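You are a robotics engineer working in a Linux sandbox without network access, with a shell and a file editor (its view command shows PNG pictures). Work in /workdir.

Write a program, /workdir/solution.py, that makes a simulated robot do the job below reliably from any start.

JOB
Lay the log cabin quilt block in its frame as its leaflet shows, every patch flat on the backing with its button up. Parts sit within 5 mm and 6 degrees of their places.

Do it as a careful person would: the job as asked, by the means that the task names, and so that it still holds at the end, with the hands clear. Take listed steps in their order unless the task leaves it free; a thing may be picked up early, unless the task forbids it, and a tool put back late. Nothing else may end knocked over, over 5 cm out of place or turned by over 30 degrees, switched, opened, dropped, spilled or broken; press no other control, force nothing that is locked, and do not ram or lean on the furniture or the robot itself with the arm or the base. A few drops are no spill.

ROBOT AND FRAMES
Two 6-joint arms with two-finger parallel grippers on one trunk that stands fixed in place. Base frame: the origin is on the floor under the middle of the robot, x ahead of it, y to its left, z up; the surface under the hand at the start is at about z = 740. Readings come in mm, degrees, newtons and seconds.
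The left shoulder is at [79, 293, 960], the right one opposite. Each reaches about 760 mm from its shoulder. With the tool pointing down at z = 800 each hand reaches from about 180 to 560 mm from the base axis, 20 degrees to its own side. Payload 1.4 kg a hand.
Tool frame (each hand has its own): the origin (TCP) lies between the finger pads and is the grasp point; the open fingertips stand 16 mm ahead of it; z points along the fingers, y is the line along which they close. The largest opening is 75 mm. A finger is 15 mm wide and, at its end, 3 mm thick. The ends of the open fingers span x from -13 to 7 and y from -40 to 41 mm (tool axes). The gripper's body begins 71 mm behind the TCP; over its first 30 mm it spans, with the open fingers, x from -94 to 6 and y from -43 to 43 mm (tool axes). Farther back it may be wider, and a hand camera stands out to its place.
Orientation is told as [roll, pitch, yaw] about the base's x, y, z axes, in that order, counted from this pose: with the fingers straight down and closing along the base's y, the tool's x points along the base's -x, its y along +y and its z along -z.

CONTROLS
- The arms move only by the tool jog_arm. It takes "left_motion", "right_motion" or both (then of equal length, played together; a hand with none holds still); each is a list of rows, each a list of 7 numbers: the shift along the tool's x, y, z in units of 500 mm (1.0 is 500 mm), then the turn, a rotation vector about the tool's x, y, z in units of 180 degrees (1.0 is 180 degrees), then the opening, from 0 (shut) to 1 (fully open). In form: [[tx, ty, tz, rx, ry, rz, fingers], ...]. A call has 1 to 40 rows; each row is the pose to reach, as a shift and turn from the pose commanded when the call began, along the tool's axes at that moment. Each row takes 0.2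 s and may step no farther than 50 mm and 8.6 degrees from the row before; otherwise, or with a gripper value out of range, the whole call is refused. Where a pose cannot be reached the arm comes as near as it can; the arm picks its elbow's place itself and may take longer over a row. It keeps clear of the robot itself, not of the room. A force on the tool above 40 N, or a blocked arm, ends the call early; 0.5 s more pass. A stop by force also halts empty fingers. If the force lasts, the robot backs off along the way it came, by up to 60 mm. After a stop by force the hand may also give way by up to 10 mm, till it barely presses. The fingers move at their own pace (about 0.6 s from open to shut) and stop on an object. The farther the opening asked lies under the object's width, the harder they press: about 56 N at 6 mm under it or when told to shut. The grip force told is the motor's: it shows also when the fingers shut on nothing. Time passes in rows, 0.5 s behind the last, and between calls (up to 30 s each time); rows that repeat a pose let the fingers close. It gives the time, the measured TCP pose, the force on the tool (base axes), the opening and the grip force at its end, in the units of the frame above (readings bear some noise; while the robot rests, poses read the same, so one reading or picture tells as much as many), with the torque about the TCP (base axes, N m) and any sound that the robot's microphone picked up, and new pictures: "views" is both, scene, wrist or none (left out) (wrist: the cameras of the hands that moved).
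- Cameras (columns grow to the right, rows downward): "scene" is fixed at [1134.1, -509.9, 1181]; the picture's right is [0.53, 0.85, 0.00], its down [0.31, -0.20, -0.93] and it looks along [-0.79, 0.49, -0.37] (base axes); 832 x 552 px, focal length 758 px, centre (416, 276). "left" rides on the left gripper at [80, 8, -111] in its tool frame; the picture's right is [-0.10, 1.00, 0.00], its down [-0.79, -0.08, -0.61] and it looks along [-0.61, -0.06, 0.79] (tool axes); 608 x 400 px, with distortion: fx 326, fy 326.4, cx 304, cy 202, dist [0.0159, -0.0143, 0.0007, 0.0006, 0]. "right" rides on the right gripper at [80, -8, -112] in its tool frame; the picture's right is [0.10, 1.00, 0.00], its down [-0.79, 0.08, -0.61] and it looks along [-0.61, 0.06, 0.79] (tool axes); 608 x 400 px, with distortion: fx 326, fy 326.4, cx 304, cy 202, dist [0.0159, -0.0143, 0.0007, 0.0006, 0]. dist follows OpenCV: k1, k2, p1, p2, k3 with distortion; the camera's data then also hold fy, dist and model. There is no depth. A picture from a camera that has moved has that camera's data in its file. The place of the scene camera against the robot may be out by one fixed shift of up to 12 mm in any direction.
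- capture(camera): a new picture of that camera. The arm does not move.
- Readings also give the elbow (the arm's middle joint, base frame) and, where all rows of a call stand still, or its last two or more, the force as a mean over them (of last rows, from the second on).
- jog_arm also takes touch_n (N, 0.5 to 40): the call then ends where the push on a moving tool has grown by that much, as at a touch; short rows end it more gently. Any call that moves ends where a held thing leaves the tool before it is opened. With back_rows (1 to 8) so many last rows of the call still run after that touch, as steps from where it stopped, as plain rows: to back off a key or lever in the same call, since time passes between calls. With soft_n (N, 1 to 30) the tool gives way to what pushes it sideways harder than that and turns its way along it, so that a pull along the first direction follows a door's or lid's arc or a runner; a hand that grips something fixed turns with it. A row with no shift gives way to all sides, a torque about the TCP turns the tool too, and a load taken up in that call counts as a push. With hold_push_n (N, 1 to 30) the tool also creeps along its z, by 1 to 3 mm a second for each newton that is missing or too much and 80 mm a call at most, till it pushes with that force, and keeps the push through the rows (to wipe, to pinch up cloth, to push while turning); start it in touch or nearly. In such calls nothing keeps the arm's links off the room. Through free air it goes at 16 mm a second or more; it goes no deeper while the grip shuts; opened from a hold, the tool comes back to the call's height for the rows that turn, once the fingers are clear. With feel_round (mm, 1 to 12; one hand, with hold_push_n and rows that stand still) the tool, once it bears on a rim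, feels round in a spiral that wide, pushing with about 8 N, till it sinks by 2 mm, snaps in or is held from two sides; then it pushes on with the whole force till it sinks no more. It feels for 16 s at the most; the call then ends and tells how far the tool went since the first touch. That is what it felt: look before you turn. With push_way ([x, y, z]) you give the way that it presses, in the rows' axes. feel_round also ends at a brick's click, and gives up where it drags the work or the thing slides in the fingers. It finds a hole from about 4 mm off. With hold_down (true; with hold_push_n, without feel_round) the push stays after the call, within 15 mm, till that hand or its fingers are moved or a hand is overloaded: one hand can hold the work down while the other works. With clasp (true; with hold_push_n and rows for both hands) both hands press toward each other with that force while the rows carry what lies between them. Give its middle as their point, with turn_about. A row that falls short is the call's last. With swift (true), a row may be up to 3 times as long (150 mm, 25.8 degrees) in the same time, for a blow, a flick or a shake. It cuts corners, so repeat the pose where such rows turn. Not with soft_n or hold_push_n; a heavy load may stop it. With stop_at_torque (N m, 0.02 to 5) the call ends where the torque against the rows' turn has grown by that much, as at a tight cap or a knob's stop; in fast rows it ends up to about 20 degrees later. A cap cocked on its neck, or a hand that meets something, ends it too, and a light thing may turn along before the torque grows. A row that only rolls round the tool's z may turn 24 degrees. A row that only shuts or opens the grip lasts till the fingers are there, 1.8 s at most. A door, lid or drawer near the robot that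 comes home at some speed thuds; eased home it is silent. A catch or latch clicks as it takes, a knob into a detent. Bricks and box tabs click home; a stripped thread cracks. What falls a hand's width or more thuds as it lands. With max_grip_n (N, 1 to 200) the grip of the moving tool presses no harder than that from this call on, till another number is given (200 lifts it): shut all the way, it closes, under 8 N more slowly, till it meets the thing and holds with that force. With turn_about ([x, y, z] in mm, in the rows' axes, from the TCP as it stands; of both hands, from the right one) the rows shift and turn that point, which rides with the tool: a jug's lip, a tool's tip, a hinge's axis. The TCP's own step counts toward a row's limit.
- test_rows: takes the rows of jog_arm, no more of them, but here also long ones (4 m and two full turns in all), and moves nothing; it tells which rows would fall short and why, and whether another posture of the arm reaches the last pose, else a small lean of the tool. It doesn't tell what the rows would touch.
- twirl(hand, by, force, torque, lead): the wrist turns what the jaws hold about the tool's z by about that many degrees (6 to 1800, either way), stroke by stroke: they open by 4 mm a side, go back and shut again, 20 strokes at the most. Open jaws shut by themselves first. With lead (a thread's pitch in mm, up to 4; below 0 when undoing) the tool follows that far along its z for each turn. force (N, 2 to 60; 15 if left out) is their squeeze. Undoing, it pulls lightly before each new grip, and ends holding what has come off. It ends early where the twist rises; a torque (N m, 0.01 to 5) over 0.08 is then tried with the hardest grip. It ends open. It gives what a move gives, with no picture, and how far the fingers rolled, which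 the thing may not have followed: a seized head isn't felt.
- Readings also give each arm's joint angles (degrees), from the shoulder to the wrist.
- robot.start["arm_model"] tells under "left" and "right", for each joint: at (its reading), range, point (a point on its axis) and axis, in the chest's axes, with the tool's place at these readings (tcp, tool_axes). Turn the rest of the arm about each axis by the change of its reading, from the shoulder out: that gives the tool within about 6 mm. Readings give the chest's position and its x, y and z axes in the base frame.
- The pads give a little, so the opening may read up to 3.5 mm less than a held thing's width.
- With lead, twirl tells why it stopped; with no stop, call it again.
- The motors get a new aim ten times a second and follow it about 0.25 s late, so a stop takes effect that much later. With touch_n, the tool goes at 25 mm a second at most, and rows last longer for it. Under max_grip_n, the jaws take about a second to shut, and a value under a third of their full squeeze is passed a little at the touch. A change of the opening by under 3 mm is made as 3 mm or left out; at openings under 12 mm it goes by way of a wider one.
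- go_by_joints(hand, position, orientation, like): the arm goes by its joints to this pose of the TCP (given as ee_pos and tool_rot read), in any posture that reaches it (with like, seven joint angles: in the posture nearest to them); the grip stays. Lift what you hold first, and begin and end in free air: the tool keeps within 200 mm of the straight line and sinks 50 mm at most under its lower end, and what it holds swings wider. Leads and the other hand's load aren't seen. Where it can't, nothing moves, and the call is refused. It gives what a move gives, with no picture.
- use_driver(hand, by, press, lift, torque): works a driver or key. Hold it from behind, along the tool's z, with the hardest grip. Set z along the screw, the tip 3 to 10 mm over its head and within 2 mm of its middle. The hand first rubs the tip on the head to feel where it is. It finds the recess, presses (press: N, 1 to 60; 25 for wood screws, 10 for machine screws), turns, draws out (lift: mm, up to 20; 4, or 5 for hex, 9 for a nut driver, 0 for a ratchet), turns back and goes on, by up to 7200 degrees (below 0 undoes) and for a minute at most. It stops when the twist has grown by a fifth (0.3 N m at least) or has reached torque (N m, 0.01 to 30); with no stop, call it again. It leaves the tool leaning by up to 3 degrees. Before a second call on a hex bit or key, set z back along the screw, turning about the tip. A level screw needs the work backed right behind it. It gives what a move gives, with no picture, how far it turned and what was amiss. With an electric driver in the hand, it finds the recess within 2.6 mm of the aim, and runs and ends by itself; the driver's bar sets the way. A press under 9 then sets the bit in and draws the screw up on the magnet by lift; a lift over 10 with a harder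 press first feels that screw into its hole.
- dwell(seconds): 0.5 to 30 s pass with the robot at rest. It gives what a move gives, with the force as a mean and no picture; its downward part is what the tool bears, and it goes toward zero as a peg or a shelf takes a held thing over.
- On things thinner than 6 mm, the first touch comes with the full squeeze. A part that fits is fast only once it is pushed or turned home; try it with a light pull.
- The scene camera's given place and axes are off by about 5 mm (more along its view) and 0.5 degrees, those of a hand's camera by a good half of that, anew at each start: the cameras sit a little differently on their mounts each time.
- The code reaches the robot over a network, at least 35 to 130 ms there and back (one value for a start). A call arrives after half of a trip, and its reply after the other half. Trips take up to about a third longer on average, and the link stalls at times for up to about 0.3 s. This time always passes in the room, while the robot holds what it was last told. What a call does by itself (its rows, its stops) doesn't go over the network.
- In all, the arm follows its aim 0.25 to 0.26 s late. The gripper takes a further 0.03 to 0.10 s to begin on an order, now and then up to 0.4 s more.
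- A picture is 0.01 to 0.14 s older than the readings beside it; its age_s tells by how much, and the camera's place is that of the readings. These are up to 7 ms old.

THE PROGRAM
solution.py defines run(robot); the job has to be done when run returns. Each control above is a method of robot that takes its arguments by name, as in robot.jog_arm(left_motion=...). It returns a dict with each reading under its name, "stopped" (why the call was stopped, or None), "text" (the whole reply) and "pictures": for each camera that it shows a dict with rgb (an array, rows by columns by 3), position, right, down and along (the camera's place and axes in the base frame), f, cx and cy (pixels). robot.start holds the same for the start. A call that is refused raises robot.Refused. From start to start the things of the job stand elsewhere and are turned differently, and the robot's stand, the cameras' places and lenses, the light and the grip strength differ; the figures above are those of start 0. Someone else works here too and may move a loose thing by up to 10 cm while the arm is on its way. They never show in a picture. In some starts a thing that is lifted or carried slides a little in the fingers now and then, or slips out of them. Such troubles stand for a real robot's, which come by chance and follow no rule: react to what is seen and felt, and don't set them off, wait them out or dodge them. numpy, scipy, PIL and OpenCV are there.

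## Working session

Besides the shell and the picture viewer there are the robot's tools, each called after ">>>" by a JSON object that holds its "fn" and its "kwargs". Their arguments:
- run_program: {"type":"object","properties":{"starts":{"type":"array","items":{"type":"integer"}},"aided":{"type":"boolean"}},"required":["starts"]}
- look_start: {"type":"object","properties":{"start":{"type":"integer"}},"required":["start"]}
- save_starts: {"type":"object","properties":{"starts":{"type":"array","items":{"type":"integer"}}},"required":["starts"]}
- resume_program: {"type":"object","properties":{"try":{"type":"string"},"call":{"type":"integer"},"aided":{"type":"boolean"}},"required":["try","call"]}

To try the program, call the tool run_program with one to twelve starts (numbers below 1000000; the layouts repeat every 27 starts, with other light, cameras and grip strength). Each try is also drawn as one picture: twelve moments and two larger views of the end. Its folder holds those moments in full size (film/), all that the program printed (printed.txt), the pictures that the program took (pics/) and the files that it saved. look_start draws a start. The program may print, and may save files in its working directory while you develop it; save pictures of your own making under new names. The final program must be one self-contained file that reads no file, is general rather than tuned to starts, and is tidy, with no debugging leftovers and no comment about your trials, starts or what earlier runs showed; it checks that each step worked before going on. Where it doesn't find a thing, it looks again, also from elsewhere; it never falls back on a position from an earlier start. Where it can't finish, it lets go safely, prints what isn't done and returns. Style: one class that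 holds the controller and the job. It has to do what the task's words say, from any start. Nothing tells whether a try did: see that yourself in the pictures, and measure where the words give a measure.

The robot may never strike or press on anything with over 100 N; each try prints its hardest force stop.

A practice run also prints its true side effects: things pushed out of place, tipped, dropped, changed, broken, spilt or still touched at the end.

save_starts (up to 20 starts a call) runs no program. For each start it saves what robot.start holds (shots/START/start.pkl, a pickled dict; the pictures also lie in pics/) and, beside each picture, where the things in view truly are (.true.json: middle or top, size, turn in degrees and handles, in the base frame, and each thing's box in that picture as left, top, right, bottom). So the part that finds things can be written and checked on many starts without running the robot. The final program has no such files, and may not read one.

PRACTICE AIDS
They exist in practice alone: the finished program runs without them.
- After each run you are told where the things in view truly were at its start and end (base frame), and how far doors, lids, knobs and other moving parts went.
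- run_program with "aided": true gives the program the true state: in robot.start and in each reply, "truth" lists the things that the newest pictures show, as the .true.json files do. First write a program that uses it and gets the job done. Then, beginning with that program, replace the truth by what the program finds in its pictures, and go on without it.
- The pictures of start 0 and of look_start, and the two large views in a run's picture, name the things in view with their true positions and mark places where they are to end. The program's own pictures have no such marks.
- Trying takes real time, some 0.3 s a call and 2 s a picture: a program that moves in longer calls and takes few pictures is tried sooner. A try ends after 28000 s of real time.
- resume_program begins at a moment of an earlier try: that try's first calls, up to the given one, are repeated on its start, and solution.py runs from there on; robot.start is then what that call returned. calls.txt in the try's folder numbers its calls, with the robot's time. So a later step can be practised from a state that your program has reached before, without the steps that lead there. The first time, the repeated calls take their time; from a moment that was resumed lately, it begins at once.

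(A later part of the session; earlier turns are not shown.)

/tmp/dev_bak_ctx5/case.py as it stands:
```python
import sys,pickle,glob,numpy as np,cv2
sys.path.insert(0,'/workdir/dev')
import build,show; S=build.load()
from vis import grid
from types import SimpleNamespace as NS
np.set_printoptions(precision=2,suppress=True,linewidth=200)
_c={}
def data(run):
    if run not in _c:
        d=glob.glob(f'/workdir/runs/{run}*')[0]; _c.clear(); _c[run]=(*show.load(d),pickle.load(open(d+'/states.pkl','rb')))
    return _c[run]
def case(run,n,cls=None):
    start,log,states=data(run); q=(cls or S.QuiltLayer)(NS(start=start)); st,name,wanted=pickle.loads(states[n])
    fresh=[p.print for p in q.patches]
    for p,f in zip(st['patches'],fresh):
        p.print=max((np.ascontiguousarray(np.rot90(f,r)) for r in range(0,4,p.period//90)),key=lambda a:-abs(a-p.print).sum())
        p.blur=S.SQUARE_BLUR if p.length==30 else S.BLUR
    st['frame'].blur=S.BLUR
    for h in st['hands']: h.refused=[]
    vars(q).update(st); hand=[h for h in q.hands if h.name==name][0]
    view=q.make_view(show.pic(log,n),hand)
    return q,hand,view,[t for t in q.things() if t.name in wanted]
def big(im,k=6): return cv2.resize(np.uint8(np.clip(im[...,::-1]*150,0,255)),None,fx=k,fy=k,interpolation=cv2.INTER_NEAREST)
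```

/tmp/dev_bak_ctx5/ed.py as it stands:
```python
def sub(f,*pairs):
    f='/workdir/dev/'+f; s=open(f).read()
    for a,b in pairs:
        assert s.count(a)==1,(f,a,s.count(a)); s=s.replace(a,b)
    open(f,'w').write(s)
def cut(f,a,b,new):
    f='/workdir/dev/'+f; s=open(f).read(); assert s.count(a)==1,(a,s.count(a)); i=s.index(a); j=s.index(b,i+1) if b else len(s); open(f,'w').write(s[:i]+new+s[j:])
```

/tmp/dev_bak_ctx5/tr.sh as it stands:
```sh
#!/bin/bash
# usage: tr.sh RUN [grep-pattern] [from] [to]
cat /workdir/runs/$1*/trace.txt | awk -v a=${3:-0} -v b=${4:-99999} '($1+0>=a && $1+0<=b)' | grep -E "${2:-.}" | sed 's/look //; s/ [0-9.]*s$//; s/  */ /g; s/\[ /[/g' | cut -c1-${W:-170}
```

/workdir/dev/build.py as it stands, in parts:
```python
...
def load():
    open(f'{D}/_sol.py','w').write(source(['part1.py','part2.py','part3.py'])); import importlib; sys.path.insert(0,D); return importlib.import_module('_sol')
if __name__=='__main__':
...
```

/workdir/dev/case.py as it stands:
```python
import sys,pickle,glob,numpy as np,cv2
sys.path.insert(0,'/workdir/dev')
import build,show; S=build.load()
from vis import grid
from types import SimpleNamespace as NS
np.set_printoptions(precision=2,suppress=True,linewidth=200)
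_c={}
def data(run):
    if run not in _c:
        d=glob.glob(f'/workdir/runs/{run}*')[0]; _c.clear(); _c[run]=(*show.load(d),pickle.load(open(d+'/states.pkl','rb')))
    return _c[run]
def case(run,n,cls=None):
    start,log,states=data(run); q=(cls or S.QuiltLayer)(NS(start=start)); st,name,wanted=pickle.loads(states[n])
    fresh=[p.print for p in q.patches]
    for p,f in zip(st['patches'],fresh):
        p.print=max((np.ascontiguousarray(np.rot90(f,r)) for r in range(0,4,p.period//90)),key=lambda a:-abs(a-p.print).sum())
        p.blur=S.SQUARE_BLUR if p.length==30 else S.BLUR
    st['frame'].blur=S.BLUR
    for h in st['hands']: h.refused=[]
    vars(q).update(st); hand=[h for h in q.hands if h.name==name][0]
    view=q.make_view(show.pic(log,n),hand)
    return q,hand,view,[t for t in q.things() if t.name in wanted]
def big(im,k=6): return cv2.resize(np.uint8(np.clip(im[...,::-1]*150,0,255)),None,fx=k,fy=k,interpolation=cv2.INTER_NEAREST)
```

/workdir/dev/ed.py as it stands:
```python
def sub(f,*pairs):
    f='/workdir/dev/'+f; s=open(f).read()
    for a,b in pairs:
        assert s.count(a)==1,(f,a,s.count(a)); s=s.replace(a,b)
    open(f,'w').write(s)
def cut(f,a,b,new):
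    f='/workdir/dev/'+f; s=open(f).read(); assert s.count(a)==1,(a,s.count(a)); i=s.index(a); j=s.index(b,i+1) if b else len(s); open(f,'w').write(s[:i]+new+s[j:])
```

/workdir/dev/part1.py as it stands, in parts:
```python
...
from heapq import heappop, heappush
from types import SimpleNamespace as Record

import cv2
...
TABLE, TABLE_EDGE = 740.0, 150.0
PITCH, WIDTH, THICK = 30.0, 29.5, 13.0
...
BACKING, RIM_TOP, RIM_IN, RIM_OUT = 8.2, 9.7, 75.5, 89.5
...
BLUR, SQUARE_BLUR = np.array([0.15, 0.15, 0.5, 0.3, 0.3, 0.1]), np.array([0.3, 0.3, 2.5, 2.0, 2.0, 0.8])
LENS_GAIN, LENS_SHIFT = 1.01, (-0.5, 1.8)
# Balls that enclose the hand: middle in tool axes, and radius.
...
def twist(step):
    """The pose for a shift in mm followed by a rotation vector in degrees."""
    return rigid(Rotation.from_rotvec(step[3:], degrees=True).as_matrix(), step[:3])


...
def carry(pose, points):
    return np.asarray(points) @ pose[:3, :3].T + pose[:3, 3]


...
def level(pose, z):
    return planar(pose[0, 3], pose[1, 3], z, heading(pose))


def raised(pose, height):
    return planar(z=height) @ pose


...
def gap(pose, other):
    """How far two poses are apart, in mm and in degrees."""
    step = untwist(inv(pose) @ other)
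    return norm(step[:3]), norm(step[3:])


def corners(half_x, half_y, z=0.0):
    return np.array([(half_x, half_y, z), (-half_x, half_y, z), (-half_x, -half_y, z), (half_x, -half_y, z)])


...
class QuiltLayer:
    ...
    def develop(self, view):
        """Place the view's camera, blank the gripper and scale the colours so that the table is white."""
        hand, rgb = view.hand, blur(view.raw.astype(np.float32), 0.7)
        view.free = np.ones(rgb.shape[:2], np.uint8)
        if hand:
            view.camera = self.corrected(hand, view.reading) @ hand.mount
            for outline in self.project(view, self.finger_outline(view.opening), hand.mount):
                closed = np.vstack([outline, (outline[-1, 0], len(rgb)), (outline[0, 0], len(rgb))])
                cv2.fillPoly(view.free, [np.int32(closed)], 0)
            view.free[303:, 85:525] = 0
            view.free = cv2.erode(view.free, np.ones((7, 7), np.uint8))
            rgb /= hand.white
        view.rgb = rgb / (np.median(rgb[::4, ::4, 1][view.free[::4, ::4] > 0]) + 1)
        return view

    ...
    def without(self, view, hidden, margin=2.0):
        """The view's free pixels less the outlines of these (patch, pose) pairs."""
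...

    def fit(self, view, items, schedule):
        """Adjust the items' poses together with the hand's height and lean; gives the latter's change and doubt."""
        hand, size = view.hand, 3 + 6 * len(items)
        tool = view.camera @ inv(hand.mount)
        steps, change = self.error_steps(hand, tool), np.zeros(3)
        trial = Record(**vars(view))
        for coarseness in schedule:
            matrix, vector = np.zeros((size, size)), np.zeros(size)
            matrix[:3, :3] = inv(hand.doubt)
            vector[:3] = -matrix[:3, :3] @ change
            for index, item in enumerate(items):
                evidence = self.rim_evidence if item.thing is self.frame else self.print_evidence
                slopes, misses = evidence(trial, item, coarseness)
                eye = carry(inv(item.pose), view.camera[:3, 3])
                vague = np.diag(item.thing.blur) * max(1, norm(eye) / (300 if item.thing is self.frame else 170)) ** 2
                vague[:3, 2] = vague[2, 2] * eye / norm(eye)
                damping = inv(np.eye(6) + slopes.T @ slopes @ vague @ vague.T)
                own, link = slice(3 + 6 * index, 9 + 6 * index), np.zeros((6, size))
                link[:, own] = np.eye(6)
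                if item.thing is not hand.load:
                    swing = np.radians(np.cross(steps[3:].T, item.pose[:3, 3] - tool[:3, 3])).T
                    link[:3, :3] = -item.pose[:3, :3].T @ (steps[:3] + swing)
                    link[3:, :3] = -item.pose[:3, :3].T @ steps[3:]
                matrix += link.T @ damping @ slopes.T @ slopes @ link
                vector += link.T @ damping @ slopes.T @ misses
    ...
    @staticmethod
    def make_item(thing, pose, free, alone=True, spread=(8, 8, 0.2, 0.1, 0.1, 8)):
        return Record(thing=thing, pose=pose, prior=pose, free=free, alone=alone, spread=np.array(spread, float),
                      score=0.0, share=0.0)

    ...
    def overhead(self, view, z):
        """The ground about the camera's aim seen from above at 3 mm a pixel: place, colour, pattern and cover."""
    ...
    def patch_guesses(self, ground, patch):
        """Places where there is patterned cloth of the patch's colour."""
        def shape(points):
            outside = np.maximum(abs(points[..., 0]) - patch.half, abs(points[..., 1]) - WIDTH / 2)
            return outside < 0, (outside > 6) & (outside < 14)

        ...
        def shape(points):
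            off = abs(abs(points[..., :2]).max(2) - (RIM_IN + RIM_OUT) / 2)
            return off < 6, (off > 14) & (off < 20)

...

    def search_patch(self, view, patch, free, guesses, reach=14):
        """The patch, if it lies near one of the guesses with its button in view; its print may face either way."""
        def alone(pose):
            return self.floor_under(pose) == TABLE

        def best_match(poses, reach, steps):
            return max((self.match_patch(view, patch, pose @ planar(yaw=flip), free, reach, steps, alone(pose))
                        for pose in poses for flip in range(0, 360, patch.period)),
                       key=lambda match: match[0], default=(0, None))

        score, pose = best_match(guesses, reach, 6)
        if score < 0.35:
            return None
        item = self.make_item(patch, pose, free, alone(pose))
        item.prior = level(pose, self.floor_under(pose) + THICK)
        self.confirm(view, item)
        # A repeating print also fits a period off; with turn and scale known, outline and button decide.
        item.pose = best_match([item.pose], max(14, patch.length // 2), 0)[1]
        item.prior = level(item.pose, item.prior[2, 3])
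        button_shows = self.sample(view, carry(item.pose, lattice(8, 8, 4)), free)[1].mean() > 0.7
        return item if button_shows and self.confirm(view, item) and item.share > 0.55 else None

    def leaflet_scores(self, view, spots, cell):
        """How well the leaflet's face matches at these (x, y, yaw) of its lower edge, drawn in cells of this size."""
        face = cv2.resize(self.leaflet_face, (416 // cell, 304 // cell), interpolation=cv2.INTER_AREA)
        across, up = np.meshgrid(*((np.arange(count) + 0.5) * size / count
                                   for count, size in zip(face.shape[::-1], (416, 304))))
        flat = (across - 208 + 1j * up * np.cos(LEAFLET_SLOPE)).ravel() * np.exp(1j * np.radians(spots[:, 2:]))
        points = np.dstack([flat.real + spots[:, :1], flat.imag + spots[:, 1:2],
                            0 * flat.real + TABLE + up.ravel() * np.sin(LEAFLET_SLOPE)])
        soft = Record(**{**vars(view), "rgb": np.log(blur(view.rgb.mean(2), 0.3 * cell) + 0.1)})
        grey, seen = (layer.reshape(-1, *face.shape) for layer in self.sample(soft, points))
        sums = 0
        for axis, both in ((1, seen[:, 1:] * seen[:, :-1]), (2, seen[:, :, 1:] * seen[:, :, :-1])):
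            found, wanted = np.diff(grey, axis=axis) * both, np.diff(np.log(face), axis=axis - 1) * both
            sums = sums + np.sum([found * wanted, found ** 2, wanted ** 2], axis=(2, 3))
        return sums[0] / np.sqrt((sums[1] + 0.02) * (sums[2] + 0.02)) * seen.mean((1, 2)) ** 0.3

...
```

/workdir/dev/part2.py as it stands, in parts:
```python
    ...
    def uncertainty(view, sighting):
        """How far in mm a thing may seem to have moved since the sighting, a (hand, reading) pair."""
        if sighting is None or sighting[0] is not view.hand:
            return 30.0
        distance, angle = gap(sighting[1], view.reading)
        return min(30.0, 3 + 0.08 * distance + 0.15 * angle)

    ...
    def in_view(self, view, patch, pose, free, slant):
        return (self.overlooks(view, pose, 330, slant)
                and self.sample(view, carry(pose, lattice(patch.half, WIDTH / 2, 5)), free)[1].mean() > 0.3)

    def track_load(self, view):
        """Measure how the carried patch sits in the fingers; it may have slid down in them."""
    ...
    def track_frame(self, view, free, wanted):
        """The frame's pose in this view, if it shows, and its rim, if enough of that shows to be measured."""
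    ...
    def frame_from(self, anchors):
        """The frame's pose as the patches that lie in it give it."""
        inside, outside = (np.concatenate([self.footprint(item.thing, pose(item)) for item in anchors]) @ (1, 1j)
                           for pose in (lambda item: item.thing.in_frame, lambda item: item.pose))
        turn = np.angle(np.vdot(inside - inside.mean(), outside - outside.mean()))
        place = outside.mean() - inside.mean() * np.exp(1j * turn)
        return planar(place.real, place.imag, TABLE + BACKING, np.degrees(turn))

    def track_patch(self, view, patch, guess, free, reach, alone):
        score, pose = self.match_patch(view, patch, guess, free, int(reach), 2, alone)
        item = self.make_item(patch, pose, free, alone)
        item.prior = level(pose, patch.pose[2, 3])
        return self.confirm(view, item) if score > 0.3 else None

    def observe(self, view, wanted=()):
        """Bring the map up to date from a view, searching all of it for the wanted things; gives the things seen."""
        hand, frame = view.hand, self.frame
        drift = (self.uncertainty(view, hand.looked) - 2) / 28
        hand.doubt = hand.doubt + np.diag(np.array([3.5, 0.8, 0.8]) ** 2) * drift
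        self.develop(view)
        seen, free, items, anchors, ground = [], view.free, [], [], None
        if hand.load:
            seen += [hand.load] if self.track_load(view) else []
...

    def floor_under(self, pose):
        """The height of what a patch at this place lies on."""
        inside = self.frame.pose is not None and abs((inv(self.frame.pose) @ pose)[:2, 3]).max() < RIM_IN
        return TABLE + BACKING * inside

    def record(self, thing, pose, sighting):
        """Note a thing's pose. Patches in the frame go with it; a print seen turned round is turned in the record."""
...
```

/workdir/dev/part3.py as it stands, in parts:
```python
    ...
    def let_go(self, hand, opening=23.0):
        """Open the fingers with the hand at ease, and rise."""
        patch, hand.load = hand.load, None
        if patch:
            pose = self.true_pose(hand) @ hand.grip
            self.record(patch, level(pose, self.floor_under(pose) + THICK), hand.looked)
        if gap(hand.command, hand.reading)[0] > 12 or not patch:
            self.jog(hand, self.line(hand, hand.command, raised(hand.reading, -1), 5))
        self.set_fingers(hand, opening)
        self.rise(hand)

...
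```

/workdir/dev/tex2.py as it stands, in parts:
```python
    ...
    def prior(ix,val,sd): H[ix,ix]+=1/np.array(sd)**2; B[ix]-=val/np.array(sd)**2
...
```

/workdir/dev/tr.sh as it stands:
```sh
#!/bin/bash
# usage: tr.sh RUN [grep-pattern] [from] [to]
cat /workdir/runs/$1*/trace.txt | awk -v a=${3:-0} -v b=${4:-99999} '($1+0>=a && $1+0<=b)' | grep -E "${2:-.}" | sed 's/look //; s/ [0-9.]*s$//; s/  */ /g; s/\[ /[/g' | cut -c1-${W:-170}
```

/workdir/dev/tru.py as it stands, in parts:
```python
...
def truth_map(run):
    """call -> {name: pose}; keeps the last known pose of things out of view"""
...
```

>>> {"fn": "run_program", "kwargs": {"starts": [26,20,22,0,12,13], "aided": true}}

```text
start 26: the program ran to its end; ended at 284 s after 111 calls; force stops 0; side effects: none; picture: runs/023_start26/film.png
truly, at the start (base frame, mm): quilt block frame middle [670.0, -33.0, 749.0], turned -64.0 degrees; square patch middle [324.0, -75.0, 753.0], turned 1.0 degrees; square patch middle [282.0, 167.0, 753.0], turned -111.0 degrees; strip patch middle [344.0, 55.0, 753.0], turned 145.0 degrees; strip patch middle [257.0, 55.0, 753.0], turned 89.0 degrees; strip patch middle [416.0, -171.0, 753.0], turned -145.0 degrees; strip patch middle [509.0, -171.0, 753.0], turned 12.0 degrees; strip patch middle [406.0, -21.0, 753.0], turned 95.0 degrees; strip patch middle [450.0, 75.0, 753.0], turned 0.0 degrees; strip patch middle [508.0, 26.0, 753.0], turned 4.0 degrees; quilt block leaflet middle [541.0, 258.0, 873.0], turned -1.0 degrees
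truly, at the end (base frame, mm): quilt block frame middle [670.0, -33.0, 749.0], turned -64.0 degrees; square patch middle [324.0, -75.0, 753.0], turned 1.0 degrees; square patch middle [282.0, 167.0, 753.0], turned -111.0 degrees; strip patch middle [344.0, 55.0, 753.0], turned 145.0 degrees; strip patch middle [257.0, 55.0, 753.0], turned 89.0 degrees; strip patch middle [270.0, -35.0, 753.0], turned -60.0 degrees; strip patch middle [510.0, -172.0, 753.0], turned 11.0 degrees; strip patch middle [406.0, -21.0, 753.0], turned 95.0 degrees; strip patch middle [450.0, 75.0, 753.0], turned 0.0 degrees; strip patch middle [514.0, -87.0, 762.0], turned -23.0 degrees; quilt block leaflet middle [541.0, 258.0, 873.0], turned -1.0 degrees
Trying again: the blue patch slipped from the fingers.
Trying again: the purple patch slipped from the fingers.
Trying again: the pink was not where expected.
Not done: the pink is nowhere to be seen. Patches not in their places: red, yellow, white, teal, blue, pink, cream, green, purple.
111 calls 239 s

start 20: the program ran to its end; ended at 609 s after 265 calls; force stops 0; side effects: none; picture: runs/023_start20/film.png
truly, at the start (base frame, mm): quilt block frame middle [691.0, -58.0, 749.0], turned 84.0 degrees; square patch middle [303.0, -232.0, 753.0], turned 60.0 degrees; square patch middle [251.0, 183.0, 753.0], turned -45.0 degrees; strip patch middle [358.0, -96.0, 753.0], turned -79.0 degrees; strip patch middle [353.0, 77.0, 753.0], turned -103.0 degrees; strip patch middle [489.0, 38.0, 753.0], turned -30.0 degrees; strip patch middle [512.0, -85.0, 753.0], turned 3.0 degrees; strip patch middle [490.0, -222.0, 753.0], turned 165.0 degrees; strip patch middle [420.0, 57.0, 753.0], turned -2.0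 degrees; strip patch middle [245.0, -9.0, 753.0], turned -5.0 degrees; quilt block leaflet middle [533.0, 277.0, 873.0], turned -1.0 degrees
truly, at the end (base frame, mm): quilt block frame middle [492.0, -176.0, 749.0], turned 71.0 degrees; square patch middle [492.0, -176.0, 761.0], turned 71.0 degrees; square patch middle [502.0, -148.0, 761.0], turned -19.0 degrees; strip patch middle [525.0, -171.0, 761.0], turned -19.0 degrees; strip patch middle [497.0, -209.0, 761.0], turned -109.0 degrees; strip patch middle [465.0, -165.0, 761.0], turned -19.0 degrees; strip patch middle [512.0, -119.0, 761.0], turned -109.0 degrees; strip patch middle [554.0, -181.0, 761.0], turned -19.0 degrees; strip patch middle [487.0, -237.0, 761.0], turned 71.0 degrees; strip patch middle [436.0, -156.0, 761.0], turned -19.0 degrees; quilt block leaflet middle [533.0, 277.0, 873.0], turned -1.0 degrees
Trying again: the pink patch slipped from the fingers.
Trying again: the red patch slipped from the fingers.
Trying again: the red patch slipped from the fingers.
Trying again: the yellow patch slipped from the fingers.
Trying again: the teal patch slipped from the fingers.
The block is laid.
265 calls 509 s

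start 22: the program ran to its end; ended at 569 s after 246 calls; force stops 0; side effects: none; picture: runs/023_start22/film.png
truly, at the start (base frame, mm): quilt block frame middle [664.0, 56.0, 749.0], turned -76.0 degrees; square patch middle [411.0, -146.0, 753.0], turned 42.0 degrees; square patch middle [389.0, -206.0, 753.0], turned -168.0 degrees; strip patch middle [465.0, -24.0, 753.0], turned 97.0 degrees; strip patch middle [237.0, 41.0, 753.0], turned 59.0 degrees; strip patch middle [582.0, -114.0, 753.0], turned 130.0 degrees; strip patch middle [349.0, 135.0, 753.0], turned -38.0 degrees; strip patch middle [370.0, 6.0, 753.0], turned -22.0 degrees; strip patch middle [443.0, 121.0, 753.0], turned 0.0 degrees; strip patch middle [501.0, 105.0, 753.0], turned 0.0 degrees; quilt block leaflet middle [579.0, 318.0, 873.0], turned 0.0 degrees
truly, at the end (base frame, mm): quilt block frame middle [433.0, -6.0, 749.0], turned -75.0 degrees; square patch middle [433.0, -6.0, 761.0], turned 105.0 degrees; square patch middle [423.0, 25.0, 761.0], turned 14.0 degrees; strip patch middle [493.0, -194.0, 761.0], turned -21.0 degrees; strip patch middle [237.0, 41.0, 753.0], turned 59.0 degrees; strip patch middle [528.0, -138.0, 753.0], turned 139.0 degrees; strip patch middle [349.0, 135.0, 753.0], turned -38.0 degrees; strip patch middle [436.0, -233.0, 753.0], turned 152.0 degrees; strip patch middle [265.0, 139.0, 753.0], turned -3.0 degrees; strip patch middle [578.0, -249.0, 753.0], turned -29.0 degrees; quilt block leaflet middle [579.0, 318.0, 873.0], turned 0.0 degrees
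Trying again: the cream patch slipped from the fingers.
Trying again: the green patch slipped from the fingers.
Trying again: the blue patch slipped from the fingers.
Trying again: the frame was not where expected.
Trying again: the white patch slipped from the fingers.
Trying again: the white was not where expected.
Trying again: the white was not where expected.
Trying again: the white was not where expected.
Trying again: the white was not where expected.
Not done: the white was not where expected. Patches not in their places: white, teal, blue, pink, cream, green, purple.
246 calls 467 s

start 0: the program ran to its end; ended at 435 s after 173 calls; force stops 0; side effects: none; picture: runs/023_start0/film.png
truly, at the start (base frame, mm): quilt block frame middle [649.0, 75.0, 749.0], turned 22.0 degrees; square patch middle [191.0, 66.0, 753.0], turned -28.0 degrees; square patch middle [456.0, 123.0, 753.0], turned 19.0 degrees; strip patch middle [379.0, -18.0, 753.0], turned 10.0 degrees; strip patch middle [310.0, -140.0, 753.0], turned 104.0 degrees; strip patch middle [304.0, 111.0, 753.0], turned -20.0 degrees; strip patch middle [405.0, -160.0, 753.0], turned -69.0 degrees; strip patch middle [298.0, -27.0, 753.0], turned 29.0 degrees; strip patch middle [391.0, 119.0, 753.0], turned -10.0 degrees; strip patch middle [478.0, -11.0, 753.0], turned -8.0 degrees; quilt block leaflet middle [502.0, 321.0, 873.0], turned 0.0 degrees
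truly, at the end (base frame, mm): quilt block frame middle [510.0, -153.0, 749.0], turned 22.0 degrees; square patch middle [508.0, -153.0, 761.0], turned 115.0 degrees; square patch middle [380.0, 92.0, 767.0], turned 34.0 degrees; strip patch middle [379.0, -18.0, 753.0], turned 10.0 degrees; strip patch middle [310.0, -140.0, 753.0], turned 104.0 degrees; strip patch middle [304.0, 111.0, 753.0], turned -20.0 degrees; strip patch middle [251.0, -64.0, 753.0], turned 30.0 degrees; strip patch middle [298.0, -27.0, 753.0], turned 29.0 degrees; strip patch middle [389.0, 122.0, 753.0], turned -12.0 degrees; strip patch middle [323.0, -246.0, 753.0], turned -150.0 degrees; quilt block leaflet middle [502.0, 321.0, 873.0], turned 0.0 degrees
Trying again: the purple patch slipped from the fingers.
Trying again: the frame was not where expected.
Trying again: the red patch slipped from the fingers.
Trying again: the yellow patch slipped from the fingers.
Trying again: the yellow patch slipped from the fingers.
Trying again: the fingers missed the yellow.
Trying again: the yellow was not where expected.
Not done: the fingers missed the yellow. Patches not in their places: yellow, white, teal, blue, pink, cream, green, purple.
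173 calls 334 s

start 12: the program ran to its end; ended at 399 s after 164 calls; force stops 0; side effects: none; picture: runs/023_start12/film.png
truly, at the start (base frame, mm): quilt block frame middle [640.0, -143.0, 749.0], turned 2.0 degrees; square patch middle [304.0, -153.0, 753.0], turned -69.0 degrees; square patch middle [270.0, 113.0, 753.0], turned 171.0 degrees; strip patch middle [478.0, -217.0, 753.0], turned -98.0 degrees; strip patch middle [332.0, 44.0, 753.0], turned -110.0 degrees; strip patch middle [434.0, 59.0, 753.0], turned -110.0 degrees; strip patch middle [441.0, -72.0, 753.0], turned 4.0 degrees; strip patch middle [286.0, -89.0, 753.0], turned -101.0 degrees; strip patch middle [666.0, 45.0, 753.0], turned -34.0 degrees; strip patch middle [535.0, 63.0, 753.0], turned 8.0 degrees; quilt block leaflet middle [552.0, 274.0, 873.0], turned 0.0 degrees
truly, at the end (base frame, mm): quilt block frame middle [426.0, -263.0, 749.0], turned 16.0 degrees; square patch middle [426.0, -262.0, 761.0], turned -75.0 degrees; square patch middle [417.0, -232.0, 761.0], turned -75.0 degrees; strip patch middle [456.0, -239.0, 761.0], turned -162.0 degrees; strip patch middle [332.0, 44.0, 753.0], turned -110.0 degrees; strip patch middle [434.0, 59.0, 753.0], turned -110.0 degrees; strip patch middle [422.0, -74.0, 753.0], turned 63.0 degrees; strip patch middle [286.0, -89.0, 753.0], turned -101.0 degrees; strip patch middle [666.0, 45.0, 753.0], turned -34.0 degrees; strip patch middle [535.0, 63.0, 753.0], turned 8.0 degrees; quilt block leaflet middle [552.0, 274.0, 873.0], turned 0.0 degrees
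Trying again: the pink patch slipped from the fingers.
Trying again: the white patch slipped from the fingers.
Trying again: the white patch slipped from the fingers.
Trying again: the white was not where expected.
Trying again: the white was not where expected.
Trying again: the white was not where expected.
Trying again: the white was not where expected.
Not done: the white patch slipped from the fingers. Patches not in their places: white, teal, blue, pink, cream, green, purple.
164 calls 318 s

start 13: the program ran to its end; ended at 615 s after 273 calls; force stops 0; side effects: none; picture: runs/023_start13/film.png
truly, at the start (base frame, mm): quilt block frame middle [665.0, -5.0, 749.0], turned -15.0 degrees; square patch middle [503.0, -195.0, 753.0], turned 141.0 degrees; square patch middle [419.0, -100.0, 753.0], turned 65.0 degrees; strip patch middle [636.0, -190.0, 753.0], turned 116.0 degrees; strip patch middle [338.0, 173.0, 753.0], turned -174.0 degrees; strip patch middle [289.0, -9.0, 753.0], turned 167.0 degrees; strip patch middle [284.0, -178.0, 753.0], turned 59.0 degrees; strip patch middle [270.0, 206.0, 753.0], turned -176.0 degrees; strip patch middle [417.0, 18.0, 753.0], turned -31.0 degrees; strip patch middle [502.0, -10.0, 753.0], turned 5.0 degrees; quilt block leaflet middle [594.0, 271.0, 873.0], turned -1.0 degrees
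truly, at the end (base frame, mm): quilt block frame middle [522.0, -246.0, 749.0], turned -14.0 degrees; square patch middle [523.0, -246.0, 761.0], turned 166.0 degrees; square patch middle [494.0, -239.0, 761.0], turned -105.0 degrees; strip patch middle [516.0, -212.0, 761.0], turned -103.0 degrees; strip patch middle [555.0, -239.0, 761.0], turned 166.0 degrees; strip patch middle [515.0, -275.0, 761.0], turned 75.0 degrees; strip patch middle [464.0, -230.0, 761.0], turned -14.0 degrees; strip patch middle [522.0, -183.0, 765.0], turned 76.0 degrees; strip patch middle [584.0, -246.0, 761.0], turned -14.0 degrees; strip patch middle [508.0, -304.0, 761.0], turned 75.0 degrees; quilt block leaflet middle [594.0, 271.0, 873.0], turned -1.0 degrees
Trying again: the red patch slipped from the fingers.
Trying again: the yellow patch slipped from the fingers.
Trying again: the teal patch slipped from the fingers.
Trying again: the cream patch slipped from the fingers.
The block is laid.
273 calls 513 s
```

```bash
cd /workdir/dev && cat show.py ov.py; ./tr.sh 023_start12 . 95 135 | cut -c1-140
```

```text
import sys,pickle,numpy as np,cv2,glob
sys.path.insert(0,'/workdir/dev')
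from vis import grid
def load(run):
    d=glob.glob(f'/workdir/runs/{run}*')[0] if not run.startswith('/') else run
    return pickle.load(open(d+'/log.pkl','rb'))
def pic(log,n):
    p=list(log[n-1][2]['pictures'].values())[0]; return {**p,'rgb':cv2.imdecode(p['rgb'],1)}
if __name__=='__main__':
    start,log=load(sys.argv[1]); ims=[]
    for n in map(int,sys.argv[2:]):
        im=pic(log,n)['rgb'][...,::-1].copy(); cv2.putText(im,str(n),(5,20),0,0.7,(0,255,255),2); ims.append(im)
    grid(ims,3 if len(ims)>4 else 2,'/workdir/dev/t.png')
from case import *
def draw(q,v,k=1):
    im=v.raw[...,::-1].copy()
    if k!=1: im=cv2.resize(im,None,fx=k,fy=k,interpolation=cv2.INTER_CUBIC)
    def poly(P,c):
        P=np.concatenate([np.linspace(a,b,8) for a,b in zip(P,np.roll(P,-1,0))])
        if S.carry(np.linalg.inv(v.camera),P)[:,2].min()>15: cv2.polylines(im,[np.int32(((q.project(v,P)+.5)*k-.5)*16)],True,c,1,cv2.LINE_AA,4)
    if q.frame.pose is not None:
        for h,z in((S.RIM_OUT,S.RIM_TOP),(S.RIM_IN,S.RIM_TOP),(S.RIM_IN,0)): poly(S.carry(q.frame.pose,S.corners(h,h,z)),(255,255,0))
    for p in q.patches:
        pose=v.camera@np.linalg.inv(v.hand.mount)@v.hand.grip if p is v.hand.load else p.pose
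        if pose is not None: poly(S.carry(pose,S.corners(p.half,S.WIDTH/2)),(0,255,255) if p is not v.hand.load else (0,0,255))
    return im
if __name__=='__main__':
    ims=[]
    for n in map(int,sys.argv[2:]):
        q,h,v,w=case(sys.argv[1],n); seen=q.observe(v,w); im=draw(q,v); cv2.putText(im,f'{n} '+','.join(t.name[:2] for t in seen),(5,390),0,0.6,(0,255,255),2); ims.append(im)
    grid(ims,3 if len(ims)>4 else 2,'/workdir/dev/t.png')
95 r [415 -227 782] e[4.1 -0.8 2.6] op12.5 ye,re,fr held[0.8 -0.4 18.1] cell[-1.6 3. 2.8 0.5 -0.1 0. ]
99 r [405 -253 867] e[3.3 -1.3 2.2] op74.9 re,ye,pi,fr frame[424.2 -264.5] 15.2
99 block re[1.4 1.2 -0.6] ye[0.2 1.9 -0.7]
99 LAY white right tilt 0 yaw -120
101 r [323 -27 822] e[1.7 -1.4 2.3] op24.3 wh,pi white@[-2.7 -1.2 69.4]
103 r [326 -25 788] e[1.2 -1.5 2.2] op24.3 wh,pi white@[0.4 -0.6 34.8]
107 r [324 -27 824] e[1.4 -1.5 2.2] op12.5 wh,pi held[1.9 -0.7 17.9] 
107 EVENT drop white
109 FAIL RuntimeError: the white patch slipped from the fingers ['lay', 'lay', 'travel', 'route', 'jog', 'check_grip']
109 RECOVER
113 r [347 -137 874] e[2.6 -1.8 2.2] op74.5 re,ye,pi,cr,fr white@[-46.6 -8.1 117.6]
115 r [373 -143 847] e[2.1 -1.9 2.4] op74.5 fr white@[-30.4 -12.5 90. ]
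118 r [388 -118 843] e[3.6 -1.8 2.5] op74.5 wh,bl,pi,fr white@[13.3 6.9 97. ]
120 r [404 -244 865] e[3.4 -1.5 2.1] op74.5 re,ye,pi,fr frame[424.9 -265.5] 15.2
120 block re[1.3 1.2 -0.7] ye[0.1 2. -0.9]
120 LAY white right tilt 5 yaw -170
122 r [364 -90 824] e[2.9 -2.1 2.2] op23.6 te,bl,fr white@[-4.3 3. 70.7]
122 FAIL RuntimeError: the white was not where expected ['lay', 'lay', 'pick', 'approach', 'expect']
122 RECOVER
124 r [344 -97 867] e[3. -2.5 2.3] op74.9 ye,wh,pi,cr white@[-43. -6. 108.1]
126 r [385 -256 877] e[3.8 -1.6 2.2] op74.9 re,ye,cr,fr frame[426.7 -264.4] 15.4
126 block re[1.1 1.5 0. ] ye[-0.4 3.4 -3. ]
126 LAY white right tilt 5 yaw -150
128 r [361 -82 826] e[1.7 -2. 2.5] op24.3 te,bl,pi,fr white@[4.5 0.2 73. ]
128 FAIL RuntimeError: the white was not where expected ['lay', 'lay', 'pick', 'approach', 'expect']
128 RECOVER
130 r [331 -92 874] e[2.6 -2. 2.2] op74.9 re,ye,pi,cr,fr white@[-42.1 -9.9 118.2]
132 r [353 -86 839] e[-2.8 -2.7 1.3] op74.9 wh,pi white@[-26. -6. 82.]
134 r [383 -264 879] e[4.2 -1.6 1.9] op74.9 re,ye,cr,fr frame[426.7 -265.1] 15.3
134 block re[1.1 1.9 0.3] ye[-0.5 3.4 -2.6]
134 LAY white right tilt 10 yaw -40
```

```bash
cd /workdir/dev && ./tr.sh 023_start12 . 135 170 | cut -c1-110 | grep -v 'RECOVER\|block'; python ov.py 023_start12 113 118 122 124 && python - <<'EOF'
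from tru import *
s,log,st=data('023_start12')
for n in (113,122,150,160):
    n=max(k for k in st if k<=n)
    print(n,[t for t in log[n-1][2]['truth'] if abs(max(t['size'][:2])-60)<12][:1])
EOF
```

```text
136 r [362 -88 822] e[1.4 -1.4 2.5] op24.3 pi,cr white@[5.3 -1.8 68.6]
136 FAIL RuntimeError: the white was not where expected ['lay', 'lay', 'pick', 'approach', 'expect']
138 r [339 -86 871] e[2.1 -1.2 2.2] op74.9 ye,pi,cr,fr white@[-36.4 -12.2 113.2]
140 r [346 -79 833] e[-1.6 -1.9 1.6] op74.9 wh,pi white@[-22.9 -9.9 77.1]
142 r [380 -258 879] e[3.7 -1.4 2. ] op74.9 re,ye,cr,fr frame[426.5 -264.4] 15.3
142 LAY white right tilt 10 yaw 170
144 r [353 -80 824] e[1.9 -1.4 2.5] op24.3 pi white@[7. 2. 71.]
144 FAIL RuntimeError: the white was not where expected ['lay', 'lay', 'pick', 'approach', 'expect']
146 r [323 -87 875] e[2.1 -2. 2.2] op74.9 ye,te,pi,cr,fr white@[-42.4 -8.8 118.8]
148 r [346 -94 847] e[0.1 -2.2 2.5] op74.9 wh,cr white@[-32. -12.6 89.9]
150 r [400 -250 873] e[3.7 -1.5 2.1] op74.9 re,ye,pi,fr frame[424.5 -264.2] 15.3
150 LAY white right tilt 10 yaw -40
152 r [356 -77 819] e[-0.3 -1.6 2.3] op24.3 wh,bl,pi,cr white@[-9.1 -1.8 65.8]
154 r [356 -79 789] e[0.6 -1.4 2.6] op24.3 bl,pi,cr white@[-5.4 -0.7 36.1]
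158 r [359 -80 837] e[0.8 -1.5 2.7] op12.2 wh,bl,pi,cr held[-1.4 -0.6 24.2] 
158 EVENT drop white
160 FAIL RuntimeError: the white patch slipped from the fingers ['lay', 'lay', 'travel', 'route', 'jog', 'chec
113 [{'name': 'strip patch', 'centre': [364.0, -91.0, 762.0], 'size': [30.0, 60.0, 26.0], 'yaw': -111.0, 'tilt': 19, 'foot_top_z': [739.0, 785.0]}]
122 [{'name': 'strip patch', 'centre': [364.0, -91.0, 762.0], 'size': [30.0, 60.0, 26.0], 'yaw': -111.0, 'tilt': 19, 'foot_top_z': [739.0, 785.0]}]
150 [{'name': 'strip patch', 'centre': [364.0, -91.0, 762.0], 'size': [30.0, 60.0, 26.0], 'yaw': -111.0, 'tilt': 19, 'foot_top_z': [739.0, 785.0]}]
158 [{'name': 'strip patch', 'centre': [368.0, -92.0, 812.0], 'size': [30.0, 60.0, 26.0], 'yaw': -112.0, 'tilt': 13, 'foot_top_z': [792.0, 832.0]}]
```

View /workdir/dev/t.png

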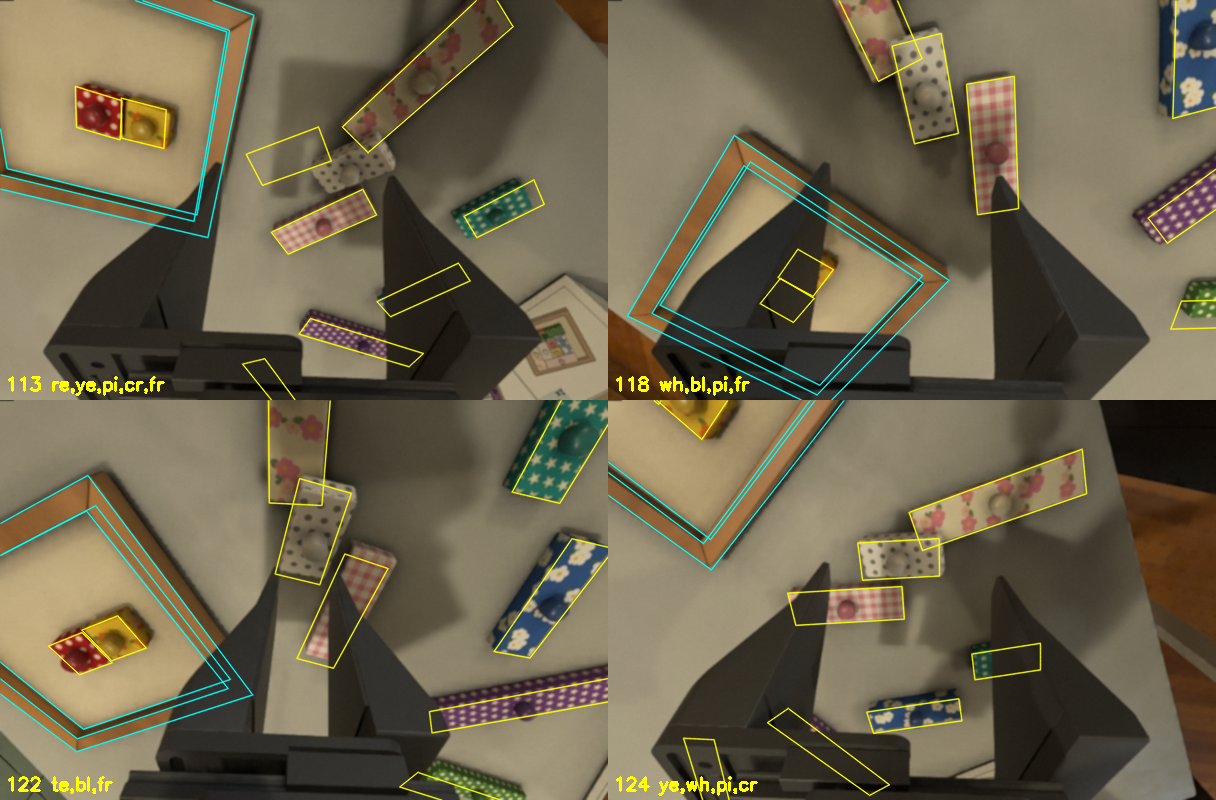

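```bash
cd /workdir/dev && python - <<'EOF'
from ed import *
sub('part1.py',
('''LENS_GAIN, LENS_SHIFT =''','''# How far a fit may stray from its guess, for a thing that lies flat and for one that may lie askew.
FLAT, ASKEW = (8, 8, 0.2, 0.1, 0.1, 8), (8, 8, 12, 20, 20, 8)
LENS_GAIN, LENS_SHIFT ='''),
('''                eye = carry(inv(item.pose), view.camera[:3, 3])
                vague = np.diag(item.thing.blur) * max(1, norm(eye) / (300 if item.thing is self.frame else 170)) ** 2
                vague[:3, 2] = vague[2, 2] * eye / norm(eye)
''','''                vague = self.vagueness(view, item)
'''),
('''    def fit(self, view, items, schedule):''','''    def vagueness(self, view, item):
        """The least doubt about an item's pose, a column for each cause; that of its distance lies along the sight."""
        eye = carry(inv(item.pose), view.camera[:3, 3])
        vague = np.diag(item.thing.blur) * max(1, norm(eye) / (300 if item.thing is self.frame else 170)) ** 2
        vague[:3, 2] = vague[2, 2] * eye / norm(eye)
        return vague

    def fit(self, view, items, schedule):'''),
('spread=(8, 8, 0.2, 0.1, 0.1, 8)):','spread=FLAT):'),
('guesses, reach=14):','guesses, reach=14, spread=FLAT):'),
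('item = self.make_item(patch, pose, free, alone(pose))','item = self.make_item(patch, pose, free, alone(pose), spread)'),
('''    def leaflet_scores(''','''    def search_askew(self, view, patch, free, guesses):
        """The patch, if it lies near one of the guesses but on top of something or leaning on it."""
        slope, poses = np.degrees(np.arctan(1.3 * THICK / patch.length)), []
        leans = [(7, 24, 0), (7, 0, slope)] + [(THICK, 0, 2 * slope)] * (patch.length > PITCH)
        leans += [(height, -roll, -pitch) for height, roll, pitch in leans] + [(0, 0, 0), (THICK, 0, 0)]
        for guess in guesses:
            eye = carry(inv(guess), view.camera[:3, 3])
            poses += [guess @ twist(np.r_[eye * height / eye[2], roll, pitch, 0]) for height, roll, pitch in leans]
        return self.search_patch(view, patch, free, poses, 16, ASKEW)

    def leaflet_scores('''))
cut('part2.py','    def observe(self, view, wanted=()):','    def floor_under(','''    def follow_patch(self, view, patch, free, block, sought):
        """The patch, if it lies flat where the map has it; block is the frame's pose in this view."""
        reach = self.uncertainty(view, patch.seen)
        if patch.pose is None or not self.lies_flat(patch, patch.pose):
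            return None
        if patch.in_frame is not None:
            slant = 2.2 if patch.length > PITCH else 0.8
            shows = block is not None and self.in_view(view, patch, block @ patch.in_frame, free, slant)
            return self.track_patch(view, patch, block @ patch.in_frame, free, 7, False) if shows else None
        if not self.in_view(view, patch, patch.pose, free, 5 if sought else 1.4):
            return None
        item = self.track_patch(view, patch, patch.pose, free, reach, True) if reach < 9 else None
        for height in (0, -5, 5) if sought else (0,):
            item = item or self.search_patch(view, patch, free, [raised(patch.pose, height)], max(int(reach), 12))
        return item

    def guess_places(self, view, patch):
        view.ground = view.ground or self.overhead(view, TABLE + THICK / 2)
        return [self.laid_flat(guess) for guess in self.patch_guesses(view.ground, patch)]

    def fit_flat(self, view, items, rims):
        """Correct the hand's error by the rims and by those patches that agree on one level; gives the latter."""
        def rise(item):
            outline = carry(inv(item.in_camera) @ item.freed.in_camera, corners(item.thing.half, WIDTH / 2))
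            return outline[:, 2].max() / (4.5 + 1.5 * norm(self.vagueness(view, item)[:, 2]))

        for item in items:
            item.freed = self.make_item(item.thing, item.pose, item.free, item.alone, ASKEW)
            self.fit(view, [item.freed], (2, 1.5, 1, 1))
        while items or rims:
            change, doubt = self.fit(view, items + rims, (1.5, 1, 1))
            highest = max(items, key=rise, default=None)
            if highest is None or rise(highest) < 1:
                view.hand.error, view.hand.doubt = view.hand.error + change, doubt
                self.develop(view)
                break
            items = [item for item in items if item is not highest]
        return items

    def observe(self, view, wanted=()):
        """Bring the map up to date from a view, searching all of it for the wanted things; gives the things seen."""
        hand, frame = view.hand, self.frame
        drift = (self.uncertainty(view, hand.looked) - 2) / 28
        hand.doubt = hand.doubt + np.diag(np.array([3.5, 0.8, 0.8]) ** 2) * drift
        hand.looked = (hand, view.reading)
        self.develop(view)
        seen, free, items = [], view.free, []
        if hand.load:
            seen += [hand.load] if self.track_load(view) else []
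            free = self.without(view, [(hand.load, view.camera @ inv(hand.mount) @ hand.grip)])
        block, rim = self.track_frame(view, free, any(thing is frame or thing.in_frame is not None for thing in wanted))
        for patch in self.patches:
            if patch is not hand.load:
                item = self.follow_patch(view, patch, free, block, patch in wanted)
                if patch in wanted and not item:
                    item = self.search_patch(view, patch, free, self.guess_places(view, patch))
                items += [item] if item else []
        anchors = [item for item in items if item.thing.in_frame is not None and item.thing.length > PITCH
                   and block is not None and gap(item.pose, block @ item.thing.in_frame)[0] < 15]
        # Under a carried patch little of the rim shows, and the strips already laid are the better guide.
        rims = [rim] if rim and not (hand.load and anchors) else []
        items = self.fit_flat(view, items, rims)
        if block is not None:
            pose = rim.pose if rims else self.frame_from(anchors) if anchors else block
            self.record(frame, level(pose, TABLE + BACKING), hand.looked)
        for item in items:
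            self.record(item.thing, level(item.pose, item.prior[2, 3]), hand.looked)
        seen += [item.thing for item in items] + [frame] * bool(rims or (hand.load and anchors))
        if len(wanted) == 1 and wanted[0] is not frame and wanted[0] not in seen:
            patch = wanted[0]
            known = [] if patch.pose is None else [self.laid_flat(patch.pose)]
            item = self.search_askew(view, patch, free, known + self.guess_places(view, patch))
            if item:
                self.record(patch, item.prior if self.lies_flat(patch, item.pose) else item.pose, hand.looked)
                seen.append(patch)
        return seen

    def laid_flat(self, pose):
        return level(pose, self.floor_under(pose) + THICK)

    def lies_flat(self, patch, pose):
        return carry(pose, corners(patch.half, WIDTH / 2))[:, 2].max() < self.floor_under(pose) + THICK + 5

''')
sub('part1.py',('''        view.free = np.ones(rgb.shape[:2], np.uint8)
''','''        view.free, view.ground = np.ones(rgb.shape[:2], np.uint8), None
'''),
('from types import SimpleNamespace as Record\n','from types import SimpleNamespace as Record\n'),
('item.prior = level(pose, self.floor_under(pose) + THICK)','item.prior = self.laid_flat(pose)'))
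sub('part3.py',('level(pose, self.floor_under(pose) + THICK)','self.laid_flat(pose)'))
EOF
python - <<'EOF'
from types import SimpleNamespace as R
import numpy as np
a=R(name='a',p=np.eye(3)); b=R(name='b',p=np.eye(3))
print(a in [b], a in [b,a])
EOF
```

```text
False True
```

```bash
cd /workdir/dev && cat > t_flat.py <<'EOF'
# replay observes: flat patches rejected / askew patches accepted as flat
from tru import *
from multiprocessing import Pool
import os,time
cv2.setNumThreads(1)
class Q(S.QuiltLayer):
    def fit_flat(s,view,items,rims):
        r=super().fit_flat(view,items,rims)
        for it in items:
            o=S.carry(np.linalg.inv(it.in_camera)@it.freed.in_camera,S.corners(it.thing.half,14.75))[:,2].max()
            s.notes.append((it.thing.name[:2],o,o/(4.5+1.5*np.linalg.norm(s.vagueness(view,it)[:,2])),any(it is x for x in r),it.share,it.thing.in_frame is not None))
        return r
def one(run):
    TM=truth_map(run); start,log,states=data(run); out=[]; ask=[]; T0=time.time()
    for n in sorted(states):
        if n not in TM or n<24: continue
        q,h,v,w=case(run,n,Q); q.notes=[]; seen=q.observe(v,w); T=TM[n]
        for k,o,rel_,kept,share,inf in q.notes:
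            if k in T: z=T[k][2,3]; out.append((run,n,k,o,rel_,kept,share,inf,z,len(q.notes)))
        if len(w)==1 and w[0] is not q.frame and w[0].name[:2] in T:
            p=w[0]; P=T[p.name[:2]]; flat=q.lies_flat(p,p.pose); ok=p in seen
            if not ok or not flat or P[2,3] not in (753,761):
                c=S.carry(p.pose,(0,0,0)); ask.append(f"{n}{p.name[:2]}:{'-' if not ok else 'F' if flat else 'A'}"+(f"{np.degrees(np.arccos(p.pose[2,2])):.0f}/{(p.pose-P)[:3,3].round().astype(int)}" if ok else f'z{P[2,3]:.0f}'))
    return out,run+' '+' '.join(ask).replace('[ ','[').replace('  ',' ')+f' {time.time()-T0:.0f}s'
runs=[os.path.basename(d) for a in sys.argv[1:] for d in sorted(glob.glob(f'/workdir/runs/{a}*'))]
with Pool(2) as P: R=P.map(one,runs,1)
for r in R: print(r[1])
A=sum((r[0] for r in R),[]); pickle.dump(A,open('/tmp/flat.pkl','wb'))
fl=[a for a in A if a[8] in (753,761)]
for lab,m in (('sq',[a for a in fl if a[2] in('re','ye')]),('strip',[a for a in fl if a[2] not in('re','ye')])):
    print(lab,len(m),'rise',np.percentile([a[3] for a in m],[50,90,99,100]),'rel',np.percentile([a[4] for a in m],[50,90,99,100]),'rejected',[(a[0][4:],a[1],a[2],round(float(a[4]),1),round(float(a[6]),1)) for a in m if not a[5]][:14])
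print('askew kept',[(a[0][4:],a[1],a[2],round(float(a[3]),1),round(float(a[4]),1),int(a[8])) for a in A if a[8] not in (753,761) and a[5]][:30],'rejected',sum(a[8] not in (753,761) and not a[5] for a in A))
EOF
time python t_flat.py 022_start19 022_start2 023
```

```text
022_start19 24gr:-z753 26gr:-z753 54s
022_start20  38s
022_start21  38s
022_start22  41s
022_start24 271pu:A2/[-1 13 12] 45s
022_start25 243gr:-z753 57s
022_start26  35s
023_start0 87re:-z753 138ye:-z767 143ye:A4/[-5 14 5] 145ye:A0/[-7 14 0] 152ye:F0/[ 0 22 -14] 156ye:A5/[-7 15 0] 159ye:F0/[ 0 -12 -14] 164ye:A2/[-6 12 4] 166ye:A3/[-8 14 2] 51s
023_start12 113wh:A19/[-5 4 3] 115wh:-z762 118wh:A19/[-2 3 3] 122wh:-z762 124wh:A18/[-6 5 3] 128wh:-z762 130wh:A19/[-7 5 5] 132wh:A18/[-5 9 -1] 136wh:A19/[-3 12 0] 138wh:A19/[-7 5 2] 140wh:A19/[-7 9 0] 144wh:-z762 146wh:A19/[-7 5 5] 148wh:A18/[-5 8 1] 152wh:A19/[-6 10 0] 154wh:A18/[-6 9 0] 89s
023_start13 147te:A1/[-4 -1 -5] 151te:A2/[4 1 -1] 153te:A2/[3 1 -2] 219cr:A26/[1 2 1] 221cr:A27/[1 3 1] 225cr:A26/[1 1 1] 227cr:A28/[0 1 2] 247cr:A24/[1 1 2] 249cr:A23/[2 3 1] 269cr:A24/[1 2 2] 271cr:A22/[2 3 1] 85s
023_start20  43s
023_start22 67gr:-z753 212wh:A41/[-3 4 -1] 216wh:A17/[1 1 1] 218wh:A33/[-2 2 -1] 222wh:A16/[1 1 0] 224wh:A32/[-2 2 -1] 228wh:A18/[2 3 -1] 230wh:A16/[-1 2 1] 238wh:A16/[0 2 1] 240wh:A15/[0 0 0] 244wh:A16/[2 1 0] 82s
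023_start26 37bl:-z753 67pu:A8/[1 -2 -5] 69pi:-z753 71pi:-z753 73pi:-z753 76pi:-z753 78pi:-z753 80pi:-z753 82pi:-z753 84pi:-z753 86pi:-z753 88pi:-z753 90pi:-z753 92pi:-z753 94pi:-z753 96pi:-z753 98pi:-z753 100pi:-z753 103pi:-z753 105pi:-z753 107pi:-z753 109pi:-z753 107s
sq 607 rise [ 0.24  5.74 10.42 13.52] rel [0.02 0.52 1.13 1.55] rejected [('start19', 191, 'ye', 1.1, 1.0), ('start20', 127, 'ye', 1.0, 0.4), ('start21', 127, 'ye', 1.4, 0.4), ('start21', 131, 'ye', 1.5, 0.6), ('start24', 159, 'ye', 1.0, 0.5), ('start24', 245, 'ye', 1.1, 0.4), ('start25', 223, 'ye', 1.3, 0.5), ('start25', 225, 'ye', 1.4, 0.6), ('start25', 227, 'ye', 1.2, 0.6), ('start20', 163, 'ye', 1.5, 0.7)]
strip 1639 rise [ 0.4   1.29  3.65 17.56] rel [0.07 0.21 0.62 2.76] rejected [('start22', 212, 'wh', 2.8, 1.0), ('start22', 218, 'wh', 2.6, 1.0), ('start22', 224, 'wh', 2.5, 1.0), ('start22', 230, 'wh', 2.5, 1.0), ('start22', 240, 'wh', 2.4, 1.0)]
askew kept [('start0', 152, 'ye', 8.9, 0.5, 767), ('start0', 159, 'ye', 9.9, 0.7, 767), ('start26', 76, 'pu', 4.6, 0.8, 762)] rejected 24
real	6m36.471s
user	12m38.466s
sys	0m1.740s
```

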